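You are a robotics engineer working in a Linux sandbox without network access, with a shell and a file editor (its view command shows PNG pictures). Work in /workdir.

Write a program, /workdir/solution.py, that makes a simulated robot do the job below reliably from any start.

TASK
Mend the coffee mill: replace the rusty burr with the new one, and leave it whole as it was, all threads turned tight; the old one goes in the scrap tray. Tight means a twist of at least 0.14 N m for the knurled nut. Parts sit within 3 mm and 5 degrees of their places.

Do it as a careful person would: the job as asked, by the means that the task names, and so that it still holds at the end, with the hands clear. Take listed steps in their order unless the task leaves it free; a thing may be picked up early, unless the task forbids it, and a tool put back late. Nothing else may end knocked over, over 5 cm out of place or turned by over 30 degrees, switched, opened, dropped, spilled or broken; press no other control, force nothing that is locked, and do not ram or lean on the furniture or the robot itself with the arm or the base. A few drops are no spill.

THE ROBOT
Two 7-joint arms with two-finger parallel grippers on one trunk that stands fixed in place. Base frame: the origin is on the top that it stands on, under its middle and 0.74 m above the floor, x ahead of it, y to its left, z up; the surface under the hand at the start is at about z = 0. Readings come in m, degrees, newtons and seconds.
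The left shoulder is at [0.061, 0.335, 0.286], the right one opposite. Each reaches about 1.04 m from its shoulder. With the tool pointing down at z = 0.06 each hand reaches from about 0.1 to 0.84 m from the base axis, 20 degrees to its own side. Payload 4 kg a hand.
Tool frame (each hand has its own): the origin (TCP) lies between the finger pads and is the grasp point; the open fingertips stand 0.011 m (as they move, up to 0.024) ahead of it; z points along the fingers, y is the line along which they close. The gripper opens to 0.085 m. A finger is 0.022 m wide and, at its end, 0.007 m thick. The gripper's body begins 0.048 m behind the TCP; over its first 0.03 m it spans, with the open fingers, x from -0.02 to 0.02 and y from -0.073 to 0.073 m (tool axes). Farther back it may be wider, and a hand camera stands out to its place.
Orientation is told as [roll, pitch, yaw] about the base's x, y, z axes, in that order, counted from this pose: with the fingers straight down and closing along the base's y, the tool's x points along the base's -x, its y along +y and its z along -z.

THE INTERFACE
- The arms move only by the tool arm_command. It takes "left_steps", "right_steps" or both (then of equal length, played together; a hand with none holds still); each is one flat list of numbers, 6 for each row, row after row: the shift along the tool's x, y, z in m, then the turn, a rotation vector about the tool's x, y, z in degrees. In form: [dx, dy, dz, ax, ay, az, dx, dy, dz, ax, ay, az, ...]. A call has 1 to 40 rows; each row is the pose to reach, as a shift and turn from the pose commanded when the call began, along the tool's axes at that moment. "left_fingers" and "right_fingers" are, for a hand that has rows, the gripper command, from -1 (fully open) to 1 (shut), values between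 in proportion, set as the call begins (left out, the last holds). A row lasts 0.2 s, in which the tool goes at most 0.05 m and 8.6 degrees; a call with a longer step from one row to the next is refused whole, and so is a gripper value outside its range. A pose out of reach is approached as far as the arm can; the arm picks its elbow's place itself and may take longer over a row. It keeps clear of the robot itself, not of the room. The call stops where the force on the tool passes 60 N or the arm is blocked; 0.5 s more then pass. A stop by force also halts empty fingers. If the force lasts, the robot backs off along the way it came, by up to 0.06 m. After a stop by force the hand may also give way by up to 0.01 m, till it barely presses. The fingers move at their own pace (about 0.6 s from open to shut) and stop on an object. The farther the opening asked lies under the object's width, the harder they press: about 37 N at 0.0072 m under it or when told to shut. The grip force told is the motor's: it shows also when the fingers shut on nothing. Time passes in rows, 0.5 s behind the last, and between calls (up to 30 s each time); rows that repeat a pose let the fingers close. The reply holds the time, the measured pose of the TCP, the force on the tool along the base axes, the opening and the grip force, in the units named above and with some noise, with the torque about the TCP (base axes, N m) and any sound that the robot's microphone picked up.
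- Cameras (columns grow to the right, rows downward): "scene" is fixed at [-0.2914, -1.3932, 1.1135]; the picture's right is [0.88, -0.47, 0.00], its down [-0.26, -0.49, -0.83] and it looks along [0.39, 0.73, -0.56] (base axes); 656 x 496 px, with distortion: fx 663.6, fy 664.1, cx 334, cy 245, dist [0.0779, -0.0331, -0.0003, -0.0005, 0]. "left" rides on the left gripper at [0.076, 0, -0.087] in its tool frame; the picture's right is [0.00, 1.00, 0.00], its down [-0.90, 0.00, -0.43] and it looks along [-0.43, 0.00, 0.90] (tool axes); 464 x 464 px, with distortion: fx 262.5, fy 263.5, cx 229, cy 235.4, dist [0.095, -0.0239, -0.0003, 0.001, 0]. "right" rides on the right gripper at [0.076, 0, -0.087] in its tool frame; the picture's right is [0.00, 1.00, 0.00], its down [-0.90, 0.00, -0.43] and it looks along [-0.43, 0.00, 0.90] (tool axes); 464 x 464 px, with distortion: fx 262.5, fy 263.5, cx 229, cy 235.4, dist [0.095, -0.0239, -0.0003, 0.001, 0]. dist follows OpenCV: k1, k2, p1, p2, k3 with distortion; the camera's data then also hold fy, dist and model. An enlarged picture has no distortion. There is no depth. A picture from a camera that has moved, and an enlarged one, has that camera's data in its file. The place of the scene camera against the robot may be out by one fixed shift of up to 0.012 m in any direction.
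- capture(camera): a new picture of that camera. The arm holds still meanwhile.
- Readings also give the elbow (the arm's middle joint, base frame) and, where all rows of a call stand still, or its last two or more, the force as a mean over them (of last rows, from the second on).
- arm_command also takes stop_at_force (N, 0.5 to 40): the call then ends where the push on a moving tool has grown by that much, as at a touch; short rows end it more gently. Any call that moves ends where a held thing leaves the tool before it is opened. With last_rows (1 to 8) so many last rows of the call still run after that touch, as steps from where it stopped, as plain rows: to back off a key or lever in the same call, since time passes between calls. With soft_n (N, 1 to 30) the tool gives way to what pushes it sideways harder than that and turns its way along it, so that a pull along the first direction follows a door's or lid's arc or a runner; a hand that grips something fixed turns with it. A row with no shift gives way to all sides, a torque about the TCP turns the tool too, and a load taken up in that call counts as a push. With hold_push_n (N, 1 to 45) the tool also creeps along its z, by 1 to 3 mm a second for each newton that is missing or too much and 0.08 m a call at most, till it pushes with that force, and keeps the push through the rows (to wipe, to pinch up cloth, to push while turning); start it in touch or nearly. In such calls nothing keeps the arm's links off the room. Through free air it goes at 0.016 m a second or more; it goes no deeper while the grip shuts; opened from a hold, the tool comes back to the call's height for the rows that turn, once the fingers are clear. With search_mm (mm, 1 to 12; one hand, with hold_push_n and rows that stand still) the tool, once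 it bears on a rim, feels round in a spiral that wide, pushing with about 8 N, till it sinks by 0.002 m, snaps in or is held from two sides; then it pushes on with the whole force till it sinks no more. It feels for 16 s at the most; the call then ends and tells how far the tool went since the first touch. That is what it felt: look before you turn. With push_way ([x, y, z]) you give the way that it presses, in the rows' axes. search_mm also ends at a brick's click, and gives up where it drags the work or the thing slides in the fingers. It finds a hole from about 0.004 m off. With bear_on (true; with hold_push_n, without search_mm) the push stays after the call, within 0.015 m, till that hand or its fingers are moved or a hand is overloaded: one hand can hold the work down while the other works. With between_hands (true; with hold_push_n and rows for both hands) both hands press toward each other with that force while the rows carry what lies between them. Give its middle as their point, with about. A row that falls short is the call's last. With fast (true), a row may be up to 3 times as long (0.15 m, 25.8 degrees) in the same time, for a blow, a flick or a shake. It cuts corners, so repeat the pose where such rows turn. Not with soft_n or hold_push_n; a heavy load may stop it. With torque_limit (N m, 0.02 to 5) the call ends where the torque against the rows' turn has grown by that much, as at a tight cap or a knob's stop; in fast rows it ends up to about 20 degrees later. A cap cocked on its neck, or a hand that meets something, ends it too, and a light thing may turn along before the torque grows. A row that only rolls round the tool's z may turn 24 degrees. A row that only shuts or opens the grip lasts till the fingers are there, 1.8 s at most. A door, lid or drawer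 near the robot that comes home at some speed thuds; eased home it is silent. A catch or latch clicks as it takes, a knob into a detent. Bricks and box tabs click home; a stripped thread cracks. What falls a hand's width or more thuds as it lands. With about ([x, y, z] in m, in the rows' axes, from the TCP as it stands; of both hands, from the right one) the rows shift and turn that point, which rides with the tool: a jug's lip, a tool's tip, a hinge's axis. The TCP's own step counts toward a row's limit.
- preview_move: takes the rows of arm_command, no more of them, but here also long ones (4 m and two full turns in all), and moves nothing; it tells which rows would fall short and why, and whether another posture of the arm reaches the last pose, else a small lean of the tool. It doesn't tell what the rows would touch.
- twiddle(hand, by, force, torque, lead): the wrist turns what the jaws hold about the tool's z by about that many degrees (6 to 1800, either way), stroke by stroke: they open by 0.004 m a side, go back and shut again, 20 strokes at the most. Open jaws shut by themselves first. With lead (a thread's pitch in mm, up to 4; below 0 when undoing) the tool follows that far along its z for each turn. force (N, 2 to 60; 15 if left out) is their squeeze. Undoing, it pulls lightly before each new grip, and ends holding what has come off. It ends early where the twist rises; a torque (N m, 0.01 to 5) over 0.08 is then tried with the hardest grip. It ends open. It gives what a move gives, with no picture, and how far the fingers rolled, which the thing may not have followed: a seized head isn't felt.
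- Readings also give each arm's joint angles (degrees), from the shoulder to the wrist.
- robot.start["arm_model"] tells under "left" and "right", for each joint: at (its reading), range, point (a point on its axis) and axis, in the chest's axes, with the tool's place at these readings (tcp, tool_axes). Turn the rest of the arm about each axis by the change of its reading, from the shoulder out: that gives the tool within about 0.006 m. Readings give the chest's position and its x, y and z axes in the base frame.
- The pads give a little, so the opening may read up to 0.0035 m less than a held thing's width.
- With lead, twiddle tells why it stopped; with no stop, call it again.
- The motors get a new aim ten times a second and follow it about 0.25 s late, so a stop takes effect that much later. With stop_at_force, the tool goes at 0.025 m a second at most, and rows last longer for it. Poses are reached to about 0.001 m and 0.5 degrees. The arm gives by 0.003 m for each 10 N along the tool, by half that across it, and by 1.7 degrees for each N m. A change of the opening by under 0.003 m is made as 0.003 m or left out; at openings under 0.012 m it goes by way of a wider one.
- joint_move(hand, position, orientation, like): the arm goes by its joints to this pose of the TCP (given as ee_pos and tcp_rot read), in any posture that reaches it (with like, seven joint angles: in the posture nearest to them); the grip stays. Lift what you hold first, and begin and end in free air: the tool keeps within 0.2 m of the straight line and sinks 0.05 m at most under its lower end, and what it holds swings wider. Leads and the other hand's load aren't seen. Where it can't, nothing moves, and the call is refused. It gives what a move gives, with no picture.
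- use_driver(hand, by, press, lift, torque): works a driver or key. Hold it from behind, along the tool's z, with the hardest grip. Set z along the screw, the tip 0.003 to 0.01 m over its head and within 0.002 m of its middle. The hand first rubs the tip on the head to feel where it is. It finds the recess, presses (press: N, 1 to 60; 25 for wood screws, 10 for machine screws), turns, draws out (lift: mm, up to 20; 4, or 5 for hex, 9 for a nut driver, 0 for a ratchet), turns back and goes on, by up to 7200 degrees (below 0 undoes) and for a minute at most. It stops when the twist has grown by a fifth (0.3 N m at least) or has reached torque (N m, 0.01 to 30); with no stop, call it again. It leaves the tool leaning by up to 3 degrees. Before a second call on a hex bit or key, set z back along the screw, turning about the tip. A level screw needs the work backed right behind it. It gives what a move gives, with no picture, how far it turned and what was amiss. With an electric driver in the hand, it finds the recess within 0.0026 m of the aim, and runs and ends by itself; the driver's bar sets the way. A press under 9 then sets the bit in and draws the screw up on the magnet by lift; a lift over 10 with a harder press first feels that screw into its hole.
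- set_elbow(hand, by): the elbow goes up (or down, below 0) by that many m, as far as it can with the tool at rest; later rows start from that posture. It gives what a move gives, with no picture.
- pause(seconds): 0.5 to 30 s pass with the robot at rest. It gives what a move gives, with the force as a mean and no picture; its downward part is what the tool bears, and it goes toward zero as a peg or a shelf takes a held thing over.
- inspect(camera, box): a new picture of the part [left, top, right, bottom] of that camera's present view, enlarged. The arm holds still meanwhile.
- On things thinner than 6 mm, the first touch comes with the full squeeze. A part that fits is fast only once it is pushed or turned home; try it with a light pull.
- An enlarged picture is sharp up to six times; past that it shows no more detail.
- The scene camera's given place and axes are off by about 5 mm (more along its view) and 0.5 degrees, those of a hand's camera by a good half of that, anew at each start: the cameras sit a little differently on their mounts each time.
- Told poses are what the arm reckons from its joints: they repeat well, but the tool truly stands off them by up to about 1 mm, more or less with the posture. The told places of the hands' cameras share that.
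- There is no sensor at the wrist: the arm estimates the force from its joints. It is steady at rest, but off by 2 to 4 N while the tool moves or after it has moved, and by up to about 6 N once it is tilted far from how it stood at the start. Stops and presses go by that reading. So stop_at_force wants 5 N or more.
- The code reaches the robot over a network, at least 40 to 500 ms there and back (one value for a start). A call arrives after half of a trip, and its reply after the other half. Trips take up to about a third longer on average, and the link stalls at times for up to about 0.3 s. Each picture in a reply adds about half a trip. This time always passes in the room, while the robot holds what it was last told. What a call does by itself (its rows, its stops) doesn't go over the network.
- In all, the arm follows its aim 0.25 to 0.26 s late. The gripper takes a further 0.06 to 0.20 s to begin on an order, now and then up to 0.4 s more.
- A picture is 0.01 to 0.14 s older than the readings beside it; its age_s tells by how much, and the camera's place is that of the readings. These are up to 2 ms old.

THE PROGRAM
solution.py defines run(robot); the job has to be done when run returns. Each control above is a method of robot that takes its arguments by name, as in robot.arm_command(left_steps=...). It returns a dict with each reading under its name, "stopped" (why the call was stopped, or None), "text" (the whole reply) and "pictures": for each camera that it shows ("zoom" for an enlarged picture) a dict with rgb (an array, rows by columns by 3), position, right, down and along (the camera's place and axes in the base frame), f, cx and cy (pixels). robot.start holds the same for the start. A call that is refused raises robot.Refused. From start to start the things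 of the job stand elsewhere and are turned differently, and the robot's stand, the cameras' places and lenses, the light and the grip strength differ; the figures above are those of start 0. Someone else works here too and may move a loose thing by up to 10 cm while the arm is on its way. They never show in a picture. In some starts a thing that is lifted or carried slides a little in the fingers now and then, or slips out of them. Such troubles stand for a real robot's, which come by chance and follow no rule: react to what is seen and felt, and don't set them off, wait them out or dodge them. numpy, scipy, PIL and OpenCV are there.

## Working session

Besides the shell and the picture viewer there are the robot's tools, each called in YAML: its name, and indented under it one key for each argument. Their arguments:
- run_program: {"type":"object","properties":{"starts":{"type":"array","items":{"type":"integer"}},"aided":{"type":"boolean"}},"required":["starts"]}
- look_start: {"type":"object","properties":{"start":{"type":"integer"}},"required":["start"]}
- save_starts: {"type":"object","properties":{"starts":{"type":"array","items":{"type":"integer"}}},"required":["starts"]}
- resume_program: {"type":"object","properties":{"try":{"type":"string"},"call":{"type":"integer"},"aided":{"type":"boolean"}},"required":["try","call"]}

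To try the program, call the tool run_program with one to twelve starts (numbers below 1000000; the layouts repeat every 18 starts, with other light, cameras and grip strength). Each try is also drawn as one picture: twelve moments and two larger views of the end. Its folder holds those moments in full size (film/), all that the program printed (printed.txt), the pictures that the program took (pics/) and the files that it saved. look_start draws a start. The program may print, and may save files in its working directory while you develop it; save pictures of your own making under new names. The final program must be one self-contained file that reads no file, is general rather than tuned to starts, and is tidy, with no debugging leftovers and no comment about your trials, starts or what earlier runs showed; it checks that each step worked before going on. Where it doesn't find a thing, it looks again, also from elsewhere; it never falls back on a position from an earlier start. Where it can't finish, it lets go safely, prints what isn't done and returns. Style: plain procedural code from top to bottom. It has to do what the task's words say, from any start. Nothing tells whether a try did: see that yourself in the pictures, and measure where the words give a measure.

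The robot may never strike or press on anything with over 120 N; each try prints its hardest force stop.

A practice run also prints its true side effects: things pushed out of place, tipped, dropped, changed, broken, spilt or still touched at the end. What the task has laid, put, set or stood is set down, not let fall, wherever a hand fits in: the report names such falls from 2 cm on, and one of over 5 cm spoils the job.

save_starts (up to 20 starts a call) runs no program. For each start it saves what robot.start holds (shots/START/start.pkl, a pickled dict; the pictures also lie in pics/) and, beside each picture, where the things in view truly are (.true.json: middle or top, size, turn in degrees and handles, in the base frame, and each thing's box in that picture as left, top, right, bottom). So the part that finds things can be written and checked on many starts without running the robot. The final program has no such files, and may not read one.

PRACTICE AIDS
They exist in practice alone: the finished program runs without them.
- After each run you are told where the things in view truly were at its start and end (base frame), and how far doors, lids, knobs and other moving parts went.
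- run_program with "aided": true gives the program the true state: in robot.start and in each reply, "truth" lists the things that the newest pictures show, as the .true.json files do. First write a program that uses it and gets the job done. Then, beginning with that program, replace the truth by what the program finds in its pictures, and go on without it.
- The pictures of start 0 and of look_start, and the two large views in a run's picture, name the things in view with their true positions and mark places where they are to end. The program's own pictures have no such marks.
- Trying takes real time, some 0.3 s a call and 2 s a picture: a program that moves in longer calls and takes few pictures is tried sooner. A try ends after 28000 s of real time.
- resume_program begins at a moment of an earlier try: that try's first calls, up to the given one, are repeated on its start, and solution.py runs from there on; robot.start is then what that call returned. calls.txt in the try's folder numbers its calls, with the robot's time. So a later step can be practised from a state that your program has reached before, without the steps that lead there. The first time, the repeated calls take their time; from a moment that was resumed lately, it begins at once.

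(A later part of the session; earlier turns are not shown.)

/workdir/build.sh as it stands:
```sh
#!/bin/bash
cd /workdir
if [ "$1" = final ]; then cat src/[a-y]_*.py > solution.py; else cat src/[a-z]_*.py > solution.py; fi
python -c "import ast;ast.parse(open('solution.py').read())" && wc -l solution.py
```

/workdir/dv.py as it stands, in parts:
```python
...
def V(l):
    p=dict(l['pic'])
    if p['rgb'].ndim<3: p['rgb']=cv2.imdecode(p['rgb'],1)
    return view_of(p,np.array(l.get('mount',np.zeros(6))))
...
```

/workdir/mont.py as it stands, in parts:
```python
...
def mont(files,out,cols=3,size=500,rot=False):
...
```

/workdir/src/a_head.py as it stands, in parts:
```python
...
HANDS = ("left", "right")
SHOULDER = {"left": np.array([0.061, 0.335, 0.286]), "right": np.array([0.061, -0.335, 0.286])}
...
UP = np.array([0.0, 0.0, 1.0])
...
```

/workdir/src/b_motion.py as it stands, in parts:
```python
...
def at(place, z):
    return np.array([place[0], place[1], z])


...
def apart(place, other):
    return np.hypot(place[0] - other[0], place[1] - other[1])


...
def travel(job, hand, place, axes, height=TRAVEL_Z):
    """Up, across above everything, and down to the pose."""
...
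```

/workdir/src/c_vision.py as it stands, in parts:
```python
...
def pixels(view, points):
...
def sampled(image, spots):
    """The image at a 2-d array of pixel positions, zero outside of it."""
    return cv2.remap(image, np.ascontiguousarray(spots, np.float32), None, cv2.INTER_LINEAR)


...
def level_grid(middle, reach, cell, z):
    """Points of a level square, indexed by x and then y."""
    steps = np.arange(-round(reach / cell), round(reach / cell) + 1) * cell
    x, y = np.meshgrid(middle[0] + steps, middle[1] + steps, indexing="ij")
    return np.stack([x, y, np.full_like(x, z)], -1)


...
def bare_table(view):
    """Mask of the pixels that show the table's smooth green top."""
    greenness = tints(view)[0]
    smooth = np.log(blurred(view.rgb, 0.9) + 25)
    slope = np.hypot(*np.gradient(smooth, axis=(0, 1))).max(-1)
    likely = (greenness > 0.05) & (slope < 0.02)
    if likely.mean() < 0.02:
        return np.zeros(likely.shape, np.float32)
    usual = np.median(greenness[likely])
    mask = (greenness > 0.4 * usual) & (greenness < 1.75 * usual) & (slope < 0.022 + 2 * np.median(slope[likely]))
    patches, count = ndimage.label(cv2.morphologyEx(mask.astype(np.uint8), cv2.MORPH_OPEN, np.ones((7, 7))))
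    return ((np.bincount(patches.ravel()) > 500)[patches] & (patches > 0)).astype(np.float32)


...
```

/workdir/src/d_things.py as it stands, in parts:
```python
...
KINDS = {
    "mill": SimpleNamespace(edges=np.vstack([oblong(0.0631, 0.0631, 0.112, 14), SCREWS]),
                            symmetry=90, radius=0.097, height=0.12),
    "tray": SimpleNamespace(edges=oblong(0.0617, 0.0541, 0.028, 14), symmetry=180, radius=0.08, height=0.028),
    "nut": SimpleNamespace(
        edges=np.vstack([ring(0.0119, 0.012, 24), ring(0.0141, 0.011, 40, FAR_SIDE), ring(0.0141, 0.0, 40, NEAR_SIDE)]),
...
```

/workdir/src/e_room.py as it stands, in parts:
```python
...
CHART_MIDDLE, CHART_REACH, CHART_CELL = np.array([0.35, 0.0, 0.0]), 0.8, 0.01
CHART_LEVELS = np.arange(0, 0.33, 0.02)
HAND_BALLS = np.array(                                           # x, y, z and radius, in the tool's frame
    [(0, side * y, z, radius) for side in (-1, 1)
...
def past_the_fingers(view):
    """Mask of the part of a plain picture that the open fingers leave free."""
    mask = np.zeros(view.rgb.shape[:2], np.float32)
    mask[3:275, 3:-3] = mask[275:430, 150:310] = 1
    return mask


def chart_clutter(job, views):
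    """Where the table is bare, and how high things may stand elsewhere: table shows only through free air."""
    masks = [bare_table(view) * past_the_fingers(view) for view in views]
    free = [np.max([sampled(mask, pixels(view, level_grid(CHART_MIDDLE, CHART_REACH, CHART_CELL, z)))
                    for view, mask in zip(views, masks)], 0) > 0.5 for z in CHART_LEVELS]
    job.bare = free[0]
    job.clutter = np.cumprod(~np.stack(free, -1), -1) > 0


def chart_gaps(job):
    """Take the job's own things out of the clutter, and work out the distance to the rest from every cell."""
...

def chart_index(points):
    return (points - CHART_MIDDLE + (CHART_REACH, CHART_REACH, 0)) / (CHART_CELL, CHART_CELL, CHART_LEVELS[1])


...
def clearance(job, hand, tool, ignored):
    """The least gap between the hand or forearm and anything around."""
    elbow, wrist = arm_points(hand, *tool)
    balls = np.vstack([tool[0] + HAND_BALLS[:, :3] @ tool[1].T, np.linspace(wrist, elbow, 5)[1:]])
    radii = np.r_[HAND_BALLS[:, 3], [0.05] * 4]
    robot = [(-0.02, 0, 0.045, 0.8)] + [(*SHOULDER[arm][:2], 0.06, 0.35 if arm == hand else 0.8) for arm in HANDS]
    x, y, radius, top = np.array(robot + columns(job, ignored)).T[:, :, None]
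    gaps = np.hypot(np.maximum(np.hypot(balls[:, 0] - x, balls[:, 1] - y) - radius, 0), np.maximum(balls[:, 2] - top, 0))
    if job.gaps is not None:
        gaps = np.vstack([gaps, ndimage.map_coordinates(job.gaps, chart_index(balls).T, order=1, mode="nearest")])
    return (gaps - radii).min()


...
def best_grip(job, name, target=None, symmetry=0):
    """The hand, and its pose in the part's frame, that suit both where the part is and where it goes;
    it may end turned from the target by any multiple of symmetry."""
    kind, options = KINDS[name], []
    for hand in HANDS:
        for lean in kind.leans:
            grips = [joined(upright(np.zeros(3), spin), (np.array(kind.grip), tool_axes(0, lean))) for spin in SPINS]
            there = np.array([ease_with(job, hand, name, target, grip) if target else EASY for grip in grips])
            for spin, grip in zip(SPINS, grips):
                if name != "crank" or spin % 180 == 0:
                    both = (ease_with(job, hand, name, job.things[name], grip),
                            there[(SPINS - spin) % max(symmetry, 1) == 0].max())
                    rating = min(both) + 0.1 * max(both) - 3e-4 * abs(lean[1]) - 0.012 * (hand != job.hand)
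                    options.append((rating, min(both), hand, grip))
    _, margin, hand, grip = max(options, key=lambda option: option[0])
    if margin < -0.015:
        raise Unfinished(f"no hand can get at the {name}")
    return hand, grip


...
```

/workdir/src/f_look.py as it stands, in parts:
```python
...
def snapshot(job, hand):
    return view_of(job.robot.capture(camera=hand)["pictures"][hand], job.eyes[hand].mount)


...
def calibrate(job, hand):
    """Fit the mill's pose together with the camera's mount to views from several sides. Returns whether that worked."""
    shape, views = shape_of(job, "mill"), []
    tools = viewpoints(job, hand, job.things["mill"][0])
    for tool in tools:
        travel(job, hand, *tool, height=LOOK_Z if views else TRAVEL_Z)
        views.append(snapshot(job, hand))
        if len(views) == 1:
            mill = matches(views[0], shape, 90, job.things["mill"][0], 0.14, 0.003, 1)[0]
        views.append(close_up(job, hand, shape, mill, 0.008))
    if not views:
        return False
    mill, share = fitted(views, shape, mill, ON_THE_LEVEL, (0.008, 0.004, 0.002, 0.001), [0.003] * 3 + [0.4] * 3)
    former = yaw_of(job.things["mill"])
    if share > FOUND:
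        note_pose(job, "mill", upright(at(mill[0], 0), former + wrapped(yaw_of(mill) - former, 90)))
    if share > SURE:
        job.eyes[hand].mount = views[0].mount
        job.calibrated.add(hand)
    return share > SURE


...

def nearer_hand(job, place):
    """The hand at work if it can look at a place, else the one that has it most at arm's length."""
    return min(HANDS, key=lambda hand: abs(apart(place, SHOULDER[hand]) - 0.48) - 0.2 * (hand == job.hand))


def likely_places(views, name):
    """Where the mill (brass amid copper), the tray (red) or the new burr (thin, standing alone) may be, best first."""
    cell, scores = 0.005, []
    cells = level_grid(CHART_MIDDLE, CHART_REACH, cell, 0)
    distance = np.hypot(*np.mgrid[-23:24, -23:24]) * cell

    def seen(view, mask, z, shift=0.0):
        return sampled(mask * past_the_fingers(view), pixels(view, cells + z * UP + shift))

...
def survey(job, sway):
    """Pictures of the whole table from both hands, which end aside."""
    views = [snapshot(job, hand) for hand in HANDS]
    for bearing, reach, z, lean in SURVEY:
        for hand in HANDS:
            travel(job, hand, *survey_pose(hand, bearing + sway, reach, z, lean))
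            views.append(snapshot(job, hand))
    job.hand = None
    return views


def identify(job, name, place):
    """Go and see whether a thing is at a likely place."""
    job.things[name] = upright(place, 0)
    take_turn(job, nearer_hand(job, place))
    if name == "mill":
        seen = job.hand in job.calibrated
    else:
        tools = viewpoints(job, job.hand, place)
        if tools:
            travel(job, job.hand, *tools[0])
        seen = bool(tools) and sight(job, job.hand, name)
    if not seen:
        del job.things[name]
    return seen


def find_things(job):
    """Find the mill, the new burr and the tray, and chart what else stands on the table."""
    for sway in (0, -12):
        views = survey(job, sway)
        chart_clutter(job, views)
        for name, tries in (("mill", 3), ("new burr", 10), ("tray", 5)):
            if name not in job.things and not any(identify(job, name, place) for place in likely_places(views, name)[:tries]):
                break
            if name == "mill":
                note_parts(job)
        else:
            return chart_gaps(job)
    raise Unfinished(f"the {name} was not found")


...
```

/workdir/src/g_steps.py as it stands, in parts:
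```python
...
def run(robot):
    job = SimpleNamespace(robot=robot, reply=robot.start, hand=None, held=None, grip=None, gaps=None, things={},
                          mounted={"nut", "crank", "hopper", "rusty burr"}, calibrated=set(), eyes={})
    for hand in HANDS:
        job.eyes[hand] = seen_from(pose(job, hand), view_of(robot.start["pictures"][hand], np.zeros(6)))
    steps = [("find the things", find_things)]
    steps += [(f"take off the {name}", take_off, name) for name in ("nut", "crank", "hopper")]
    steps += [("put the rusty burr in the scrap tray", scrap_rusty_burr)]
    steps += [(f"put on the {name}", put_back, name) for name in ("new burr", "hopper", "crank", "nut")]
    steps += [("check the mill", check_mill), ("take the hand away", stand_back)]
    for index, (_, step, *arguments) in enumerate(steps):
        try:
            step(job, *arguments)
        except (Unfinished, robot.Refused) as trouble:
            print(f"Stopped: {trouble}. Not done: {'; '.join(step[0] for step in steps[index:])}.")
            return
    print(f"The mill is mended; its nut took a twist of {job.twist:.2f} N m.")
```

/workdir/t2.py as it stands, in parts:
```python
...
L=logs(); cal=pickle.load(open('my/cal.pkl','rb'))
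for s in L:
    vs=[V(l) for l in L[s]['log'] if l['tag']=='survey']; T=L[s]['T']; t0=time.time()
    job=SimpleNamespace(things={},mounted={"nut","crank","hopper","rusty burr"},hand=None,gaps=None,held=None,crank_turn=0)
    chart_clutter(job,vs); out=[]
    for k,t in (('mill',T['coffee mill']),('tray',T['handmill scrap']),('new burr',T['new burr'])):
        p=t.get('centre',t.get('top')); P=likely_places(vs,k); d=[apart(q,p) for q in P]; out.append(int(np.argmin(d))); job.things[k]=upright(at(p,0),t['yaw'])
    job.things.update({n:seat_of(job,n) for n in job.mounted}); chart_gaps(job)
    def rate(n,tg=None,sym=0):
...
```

View /workdir/my/a.png

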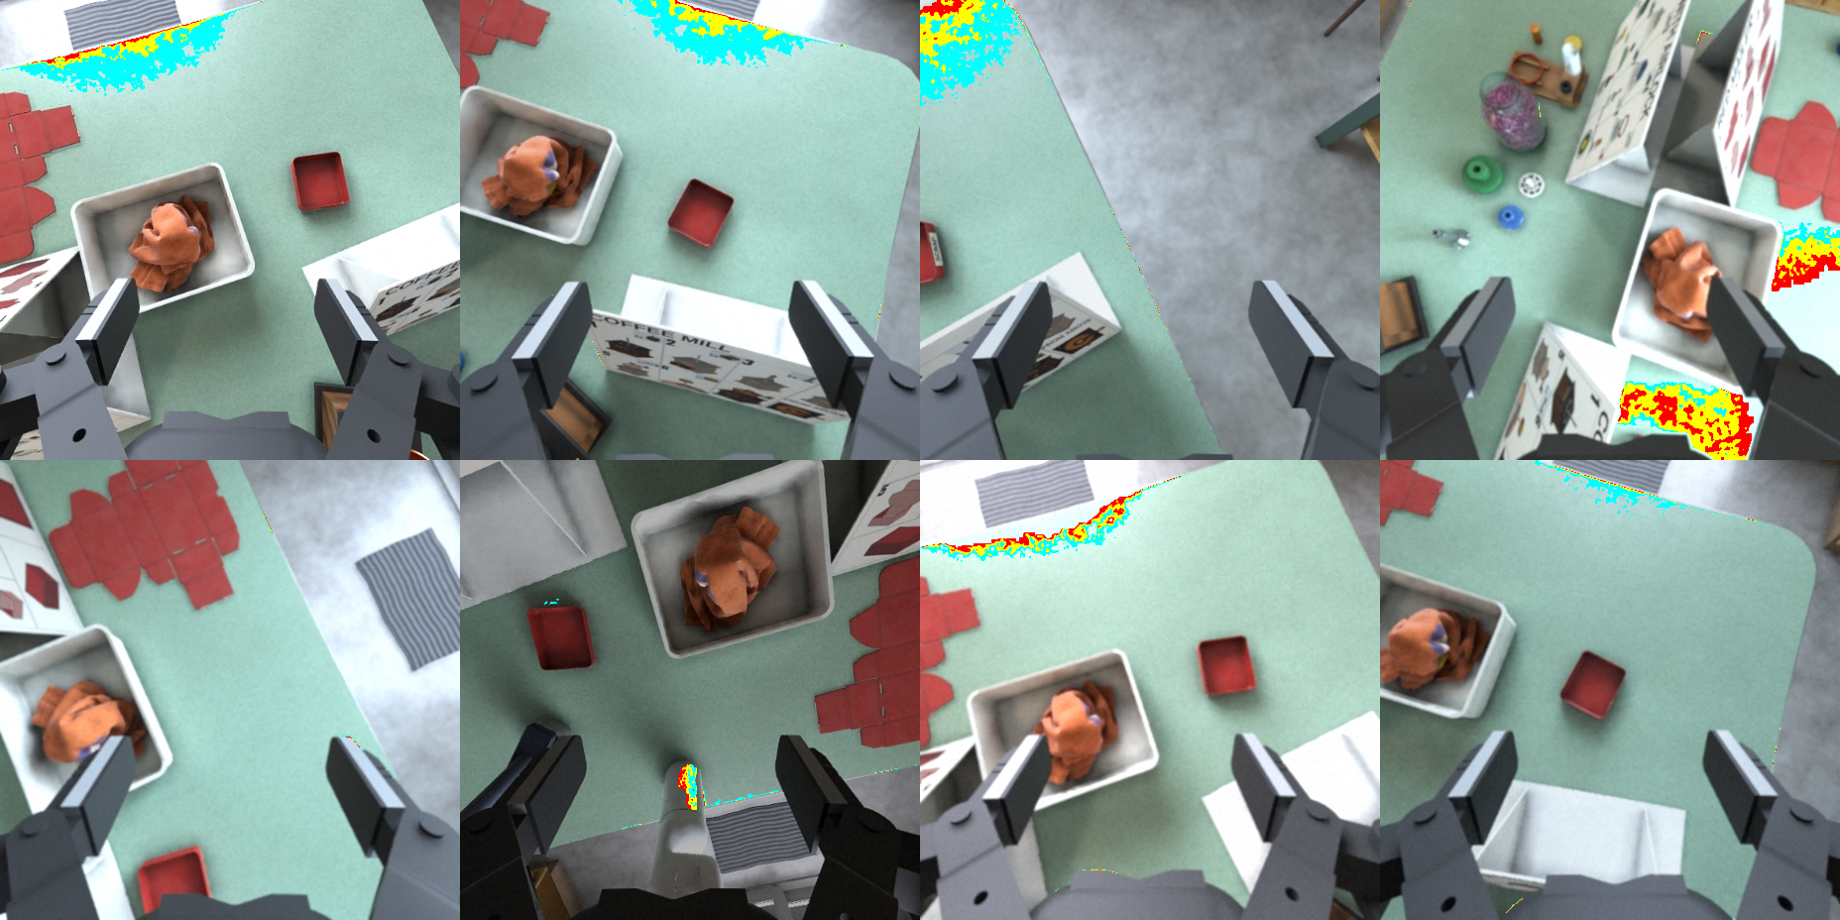

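```bash
cd /workdir && python - <<'E'
s=open('src/c_vision.py').read()
s=s.replace("greenness > 0.4 * usual","greenness > 0.62 * usual")
open('src/c_vision.py','w').write(s)
s=open('src/e_room.py').read()
a=s.index('def chart_clutter'); b=s.index('def chart_index')
s=s[:a]+'''def chart_room(job):
    """Chart where the table is bare, and how far each cell above it is from clutter. A cell counts as free air
    if the table shows through it or through one below it; the job's own things are left out."""
    masks = [bare_table(view) * past_the_fingers(view) for view in job.overviews]
    cells = level_grid(CHART_MIDDLE, CHART_REACH, CHART_CELL, 0)
    free = np.stack([np.max([sampled(mask, pixels(view, cells + z * UP)) for view, mask in zip(job.overviews, masks)], 0)
                     for z in CHART_LEVELS], -1) > 0.5
    job.bare = free[..., 0].copy()
    for name, thing in job.things.items():
        free[np.linalg.norm(cells - at(thing[0], 0), axis=-1) < KINDS[name].radius + 0.015] = True
    free = np.pad(np.cumsum(free, -1) > 0, ((0, 0), (0, 0), (0, 8)), constant_values=True)
    job.gaps = ndimage.distance_transform_edt(free, sampling=(CHART_CELL, CHART_CELL, CHART_LEVELS[1]))


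'''+s[b:]
open('src/e_room.py','w').write(s)
s=open('src/f_look.py').read()
s=s.replace('''        chart_clutter(job, views)
''','''        job.overviews += views
''').replace("return chart_gaps(job)","return chart_room(job)")
s=s.replace('''        views.append(snapshot(job, hand))
        if len(views) == 1:''','''        views.append(snapshot(job, hand))
        job.overviews.append(views[-1])
        if len(views) == 1:''')
s=s.replace('''            travel(job, job.hand, *tools[0])
        seen''','''            travel(job, job.hand, *tools[0])
            job.overviews.append(snapshot(job, job.hand))
        seen''')
open('src/f_look.py','w').write(s)
s=open('src/g_steps.py').read()
s=s.replace("calibrated=set(), eyes={})","calibrated=set(), eyes={}, overviews=[])")
open('src/g_steps.py','w').write(s)
s=open('t2.py').read()
s=s.replace("chart_clutter(job,vs);","job.overviews=[V(l) for l in L[s]['log'] if l['tag'] in ('survey','mill','burr','tray')];").replace("chart_gaps(job)","chart_room(job); H=(job.gaps==0).sum(-1); im=cv2.applyColorMap((H*15).astype(np.uint8),cv2.COLORMAP_JET); im[H==0]=0; ims.append(np.ascontiguousarray(im[::-1,::-1][18:133,23:138]))").replace("for s in L:","ims=[]\nfor s in L:")+"mont.mont(ims,'my/a.png',6,300)\n"
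open('t2.py','w').write(s)
E
python t2.py
```

```text
0 | 0 | 0 | 0 | nut l 0 [30] (0.31,-0.18) 30 | cra l 0 [29] (0.14,-0.12) 30 | hop l 11 [30] (0.45,0.16) 30 | rus r 16 [30 25] | new r 0 [30 30] | 6s
1 | 0 | 0 | 0 | nut l 0 [30] (0.31,-0.18) 30 | cra l 0 [29] (0.12,-0.08) 30 | hop l 12 [30] (0.49,0.12) 30 | rus r 16 [30 22] | new r 0 [29 29] | 5s
2 | 0 | 0 | 0 | nut l 0 [30] (0.23,-0.06) 30 | cra l 0 [30] (0.33,0.22) 29 | hop l 11 [30] (0.11,-0.14) 30 | rus l 32 [28 29] | new l 12 [28 28] | 5s
3 | 0 | 0 | 0 | nut r 0 [30] (0.35,0.10) 30 | cra r 0 [29] (0.35,-0.34) 29 | hop r 12 [30] (0.31,0.22) 30 | rus r 32 [28 29] | new r 0 [30 30] | 5s
4 | 0 | 0 | 0 | nut r 0 [30] (0.31,0.18) 30 | cra r 0 [30] (0.25,0.26) 28 | hop r 12 [29] (0.27,-0.16) 29 | rus r 24 [30 30] | new r 4 [18 29] | 5s
5 | 0 | 0 | 0 | nut l 0 [30] (0.73,0.32) 30 | cra l 0 [29] (0.50,0.65) 30 | hop l 11 [30] (0.65,0.68) 30 | rus l 0 [30 30] | new l 12 [15 30] | 5s
6 | 0 | 0 | 0 | nut l 0 [30] (0.33,-0.18) 30 | cra l 0 [30] (0.30,0.15) 30 | hop l 12 [30] (0.21,-0.28) 30 | rus l 32 [30  9] | new l 16 [30 30] | 5s
7 | 0 | 0 | 0 | nut l 0 [30] (0.73,0.36) 29 | cra l 0 [28] (0.56,0.73) 30 | hop l 12 [30] (0.63,0.24) 30 | rus l 0 [30 30] | new l 24 [30 30] | 5s
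8 | 0 | 0 | 6 | nut l 0 [30] (0.25,-0.24) 30 | cra l 0 [29] (0.30,0.17) 28 | hop l 12 [30] (0.19,-0.34) 30 | rus l 24 [30 30] | new r 12 [29 30] | 5s
9 | 0 | 0 | 0 | nut r 0 [30] (0.29,0.12) 30 | cra r 0 [30] (0.45,0.18) 30 | hop r 11 [30] (0.21,0.22) 26 | rus r 12 [30 30] | new r 0 [30 30] | 5s
10 | 0 | 0 | 0 | nut r 0 [30] (0.39,0.02) 30 | cra r 0 [28] (0.34,-0.23) 29 | hop r 12 [30] (0.45,0.14) 30 | rus r 16 [30 17] | new r 0 [30 30] | 5s
11 | 0 | 0 | 0 | nut l 0 [30] (0.67,0.62) 30 | cra l 0 [29] (0.56,0.65) 30 | hop l 12 [30] (0.67,0.22) 28 | rus l 0 [30 30] | new l 20 [30 30] | 5s
12 | 0 | 0 | 0 | nut r 0 [30] (0.67,-0.24) 30 | cra r 0 [28] (0.55,-0.12) 30 | hop r 12 [30] (0.35,-0.46) 29 | rus r 20 [30 29] | new r 24 [10 29] | 5s
13 | 0 | 0 | 0 | nut r 0 [30] (0.13,0.08) 30 | cra r 0 [29] (0.46,0.09) 30 | hop r 12 [30] (0.17,0.20) 28 | rus r 20 [29 30] | new r 8 [30 30] | 5s
14 | 0 | 0 | 0 | nut l 0 [30] (0.51,0.10) 30 | cra l 0 [29] (0.67,0.34) 30 | hop l 12 [30] (0.35,0.06) 29 | rus l 12 [30 25] | new l 0 [30 30] | 5s
15 | 0 | 0 | 0 | nut r 0 [30] (0.17,0.18) 30 | cra r 0 [30] (0.50,0.13) 30 | hop r 12 [29] (0.29,0.24) 29 | rus r 24 [29 30] | new r 0 [30 30] | 5s
16 | 0 | 0 | 0 | nut r 0 [30] (0.21,0.02) 30 | cra r 0 [29] (0.35,-0.34) 29 | hop r 12 [29] (0.39,0.02) 30 | rus r 16 [25 30] | new r 4 [30 30] | 5s
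17 | 0 | 0 | 0 | nut l 0 [30] (0.29,-0.12) 30 | cra l 0 [29] (0.14,-0.14) 30 | hop l 12 [30] (0.31,0.22) 29 | rus l 28 [28 30] | new l 0 [29 29] | 5s
```

View /workdir/my/a.png

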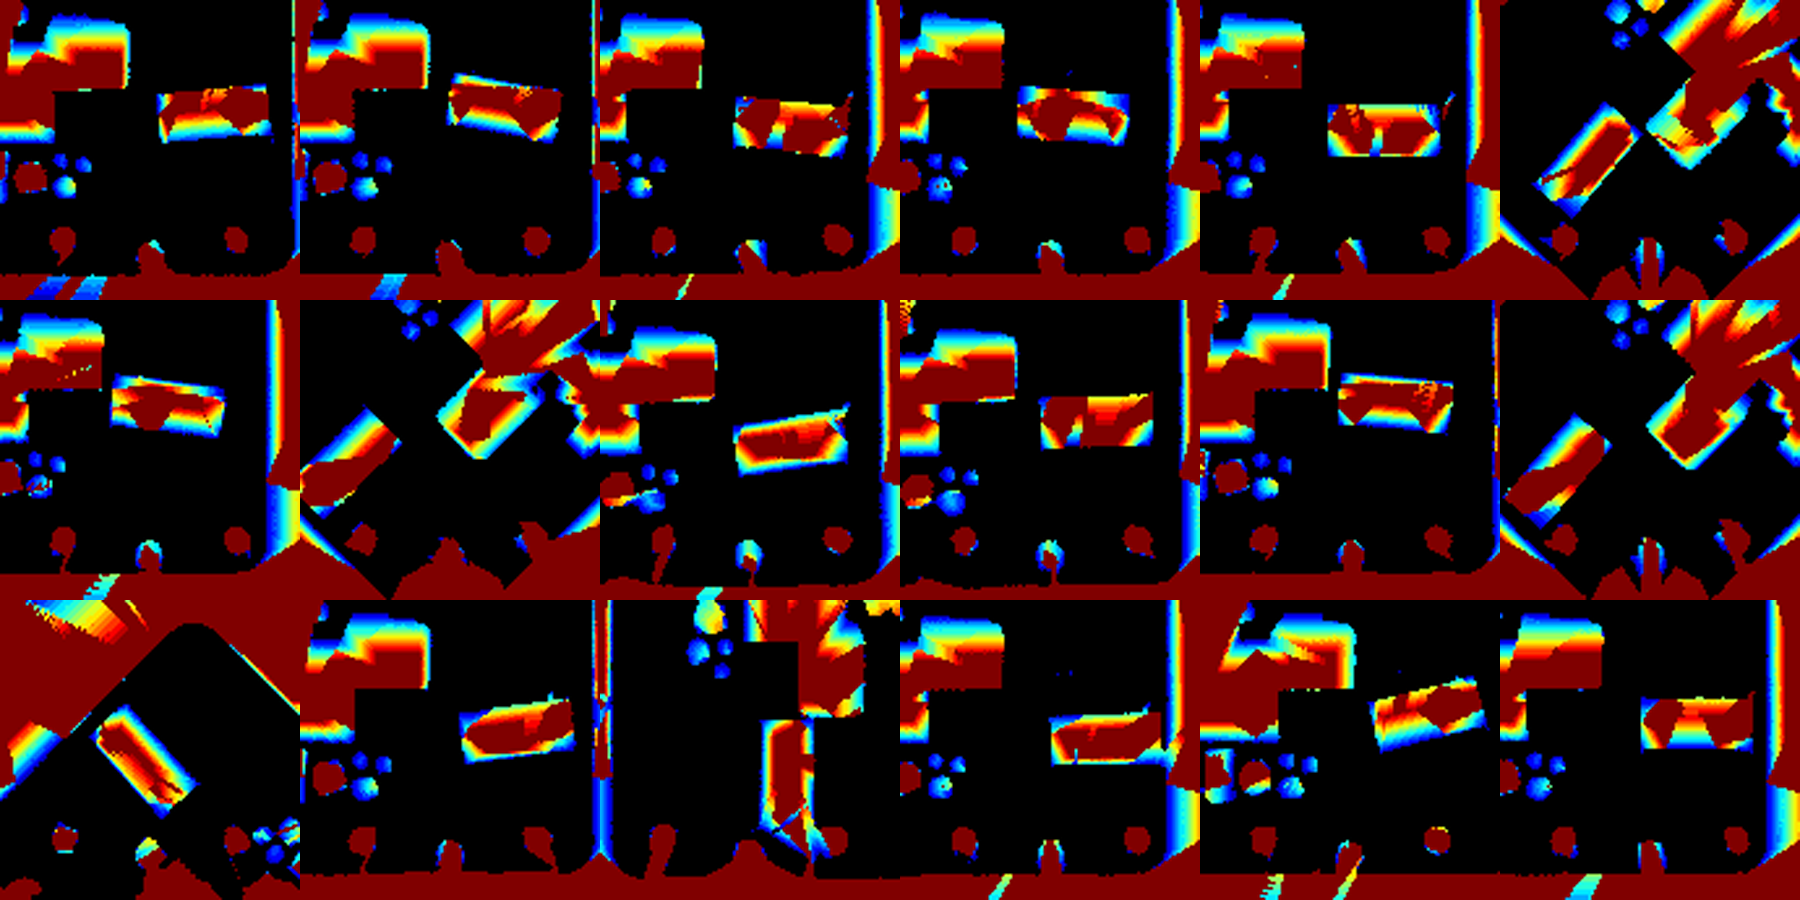

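```bash
cd /workdir && python - <<'E'
s=open('src/e_room.py').read()
s=s.replace("robot = [(-0.02, 0, 0.045, 0.8)] + [(*SHOULDER[arm][:2], 0.06, 0.35 if arm == hand else 0.8) for arm in HANDS]","robot = TRUNK + [(*SHOULDER[arm][:2], 0.06, 0.35 if arm == hand else 0.8) for arm in HANDS]")
s=s.replace("HAND_BALLS = ","TRUNK = [(-0.02, 0, 0.045, 0.8), (0.015, 0, 0.05, 0.15)]        # x, y, radius and top\nHAND_BALLS = ")
s=s.replace("3e-4 * abs(lean[1])","4e-4 * abs(lean[1])")
open('src/e_room.py','w').write(s)
s=open('src/f_look.py').read()
a=s.index('def nearer_hand'); b=s.index('def likely_places')
s=s[:a]+'''def best_hand(job, places):
    """The hand that has these places most at arm's length; the one at work is preferred."""
    return min(HANDS, key=lambda hand: max(abs(apart(place, SHOULDER[hand]) - 0.48) for place in places)
               - 0.2 * (hand == job.hand))


'''+s[b:]
s=s.replace("nearer_hand(job, place)","best_hand(job, [place])")
s=s.replace("    job.hand = None\n    return views","    return views")
s=s.replace('''        for name, tries in (("mill", 3), ("new burr", 10), ("tray", 5)):
            if name not in job.things and not any(identify(job, name, place) for place in likely_places(views, name)[:tries]):
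''','''        guesses = {name: likely_places(views, name)[:count] for name, count in (("mill", 3), ("new burr", 10), ("tray", 5))}
        job.hand = best_hand(job, [CHART_MIDDLE] + [places[0] for places in guesses.values() if places])
        for name, places in guesses.items():
            if name not in job.things and not any(identify(job, name, place) for place in places):
''')
open('src/f_look.py','w').write(s)
E
./build.sh
```

```text
1169 solution.py
```

run_program:
  starts: [0,5]
  aided: true

```text
start 0: the program ran to its end; ended at 393 s after 188 calls; force stops 0; side effects: none; picture: runs/021_start0/film.png
truly, at the start (base frame, m): coffee mill middle [0.306, -0.002, 0.103], turned -112.0 degrees; grounds drawer middle [0.289, 0.004, 0.044], turned -112.0 degrees; new burr middle [0.2, 0.155, 0.041], turned -74.0 degrees; copper hopper middle [0.306, -0.002, 0.144], turned -112.0 degrees; mill crank middle [0.29, -0.043, 0.201], turned -112.0 degrees; knurled nut middle [0.306, -0.002, 0.205], turned -112.0 degrees; rusty burr middle [0.306, -0.002, 0.154], turned -112.0 degrees; leaflet middle [0.537, -0.244, 0.133], turned -85.0 degrees; stoneware weight middle [0.345, 0.253, 0.013], turned -90.0 degrees; screw lid middle [0.255, 0.325, 0.022], turned -90.0 degrees
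truly, at the end (base frame, m): coffee mill middle [0.307, -0.002, 0.103], turned -111.0 degrees; grounds drawer middle [0.291, 0.005, 0.044], turned -111.0 degrees; new burr middle [0.09, 0.231, 0.014], turned -161.0 degrees; copper hopper middle [0.129, 0.061, 0.031], turned -179.0 degrees; mill crank middle [0.31, -0.219, 0.019], turned 140.0 degrees; knurled nut middle [0.449, 0.1, 0.009], turned 155.0 degrees; screw lid middle [0.255, 0.325, 0.022], turned -90.0 degrees; stoneware weight middle [0.345, 0.253, 0.013], turned -90.0 degrees; press grid middle [0.36, 0.34, 0.016], turned -90.0 degrees; jar of red cabbage middle [0.295, 0.46, 0.07], turned -90.0 degrees
Stopped: the right hand did not get to [ 0.309 -0.002  0.326]: stopped in row 4 (right hand): the held thing left the tool; the commanded pose is now the measured one. Not done: put on the new burr; put on the hopper; put on the crank; put on the nut; check the mill; take the hand away.

start 5: the program ran to its end; ended at 348 s after 138 calls; force stops 0; side effects: none; picture: runs/021_start5/film.png
truly, at the start (base frame, m): coffee mill middle [0.626, 0.467, 0.103], turned 153.0 degrees; grounds drawer middle [0.634, 0.483, 0.044], turned 153.0 degrees; new burr middle [0.791, 0.491, 0.041], turned 40.0 degrees; copper hopper middle [0.626, 0.467, 0.144], turned 153.0 degrees; mill crank middle [0.587, 0.487, 0.201], turned 153.0 degrees; knurled nut middle [0.626, 0.467, 0.205], turned 153.0 degrees; rusty burr middle [0.626, 0.467, 0.154], turned 153.0 degrees; handmill scrap top [0.233, 0.064, 0.004], turned -145.0 degrees; leaflet middle [0.363, 0.237, 0.133], turned 140.0 degrees; orange t-shirt middle [0.512, -0.168, 0.036], its own corners (two of the hem, then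 the upper outer ends) [[0.459, -0.227, 0.005], [0.505, -0.171, 0.005], [0.616, -0.203, 0.005], [0.419, -0.153, 0.005]], the middle of its top edge [0.588, -0.125, 0.009], 20% lying open; enamel basin middle [0.516, -0.177, 0.04], turned -45.0 degrees
truly, at the end (base frame, m): coffee mill middle [0.626, 0.466, 0.103], turned 153.0 degrees; grounds drawer middle [0.634, 0.482, 0.044], turned 153.0 degrees; new burr middle [0.791, 0.491, 0.041], turned 40.0 degrees; copper hopper middle [0.627, 0.467, 0.144], turned 153.0 degrees; mill crank middle [0.531, 0.661, 0.019], turned -140.0 degrees; knurled nut middle [0.731, 0.319, 0.009], turned -124.0 degrees; rusty burr middle [0.626, 0.467, 0.154], turned 153.0 degrees; handmill scrap top [0.233, 0.064, 0.004], turned -145.0 degrees; leaflet middle [0.363, 0.237, 0.133], turned 140.0 degrees
Stopped: the hopper slipped out of the fingers. Not done: take off the hopper; put the rusty burr in the scrap tray; put on the new burr; put on the hopper; put on the crank; put on the nut; check the mill; take the hand away.
```

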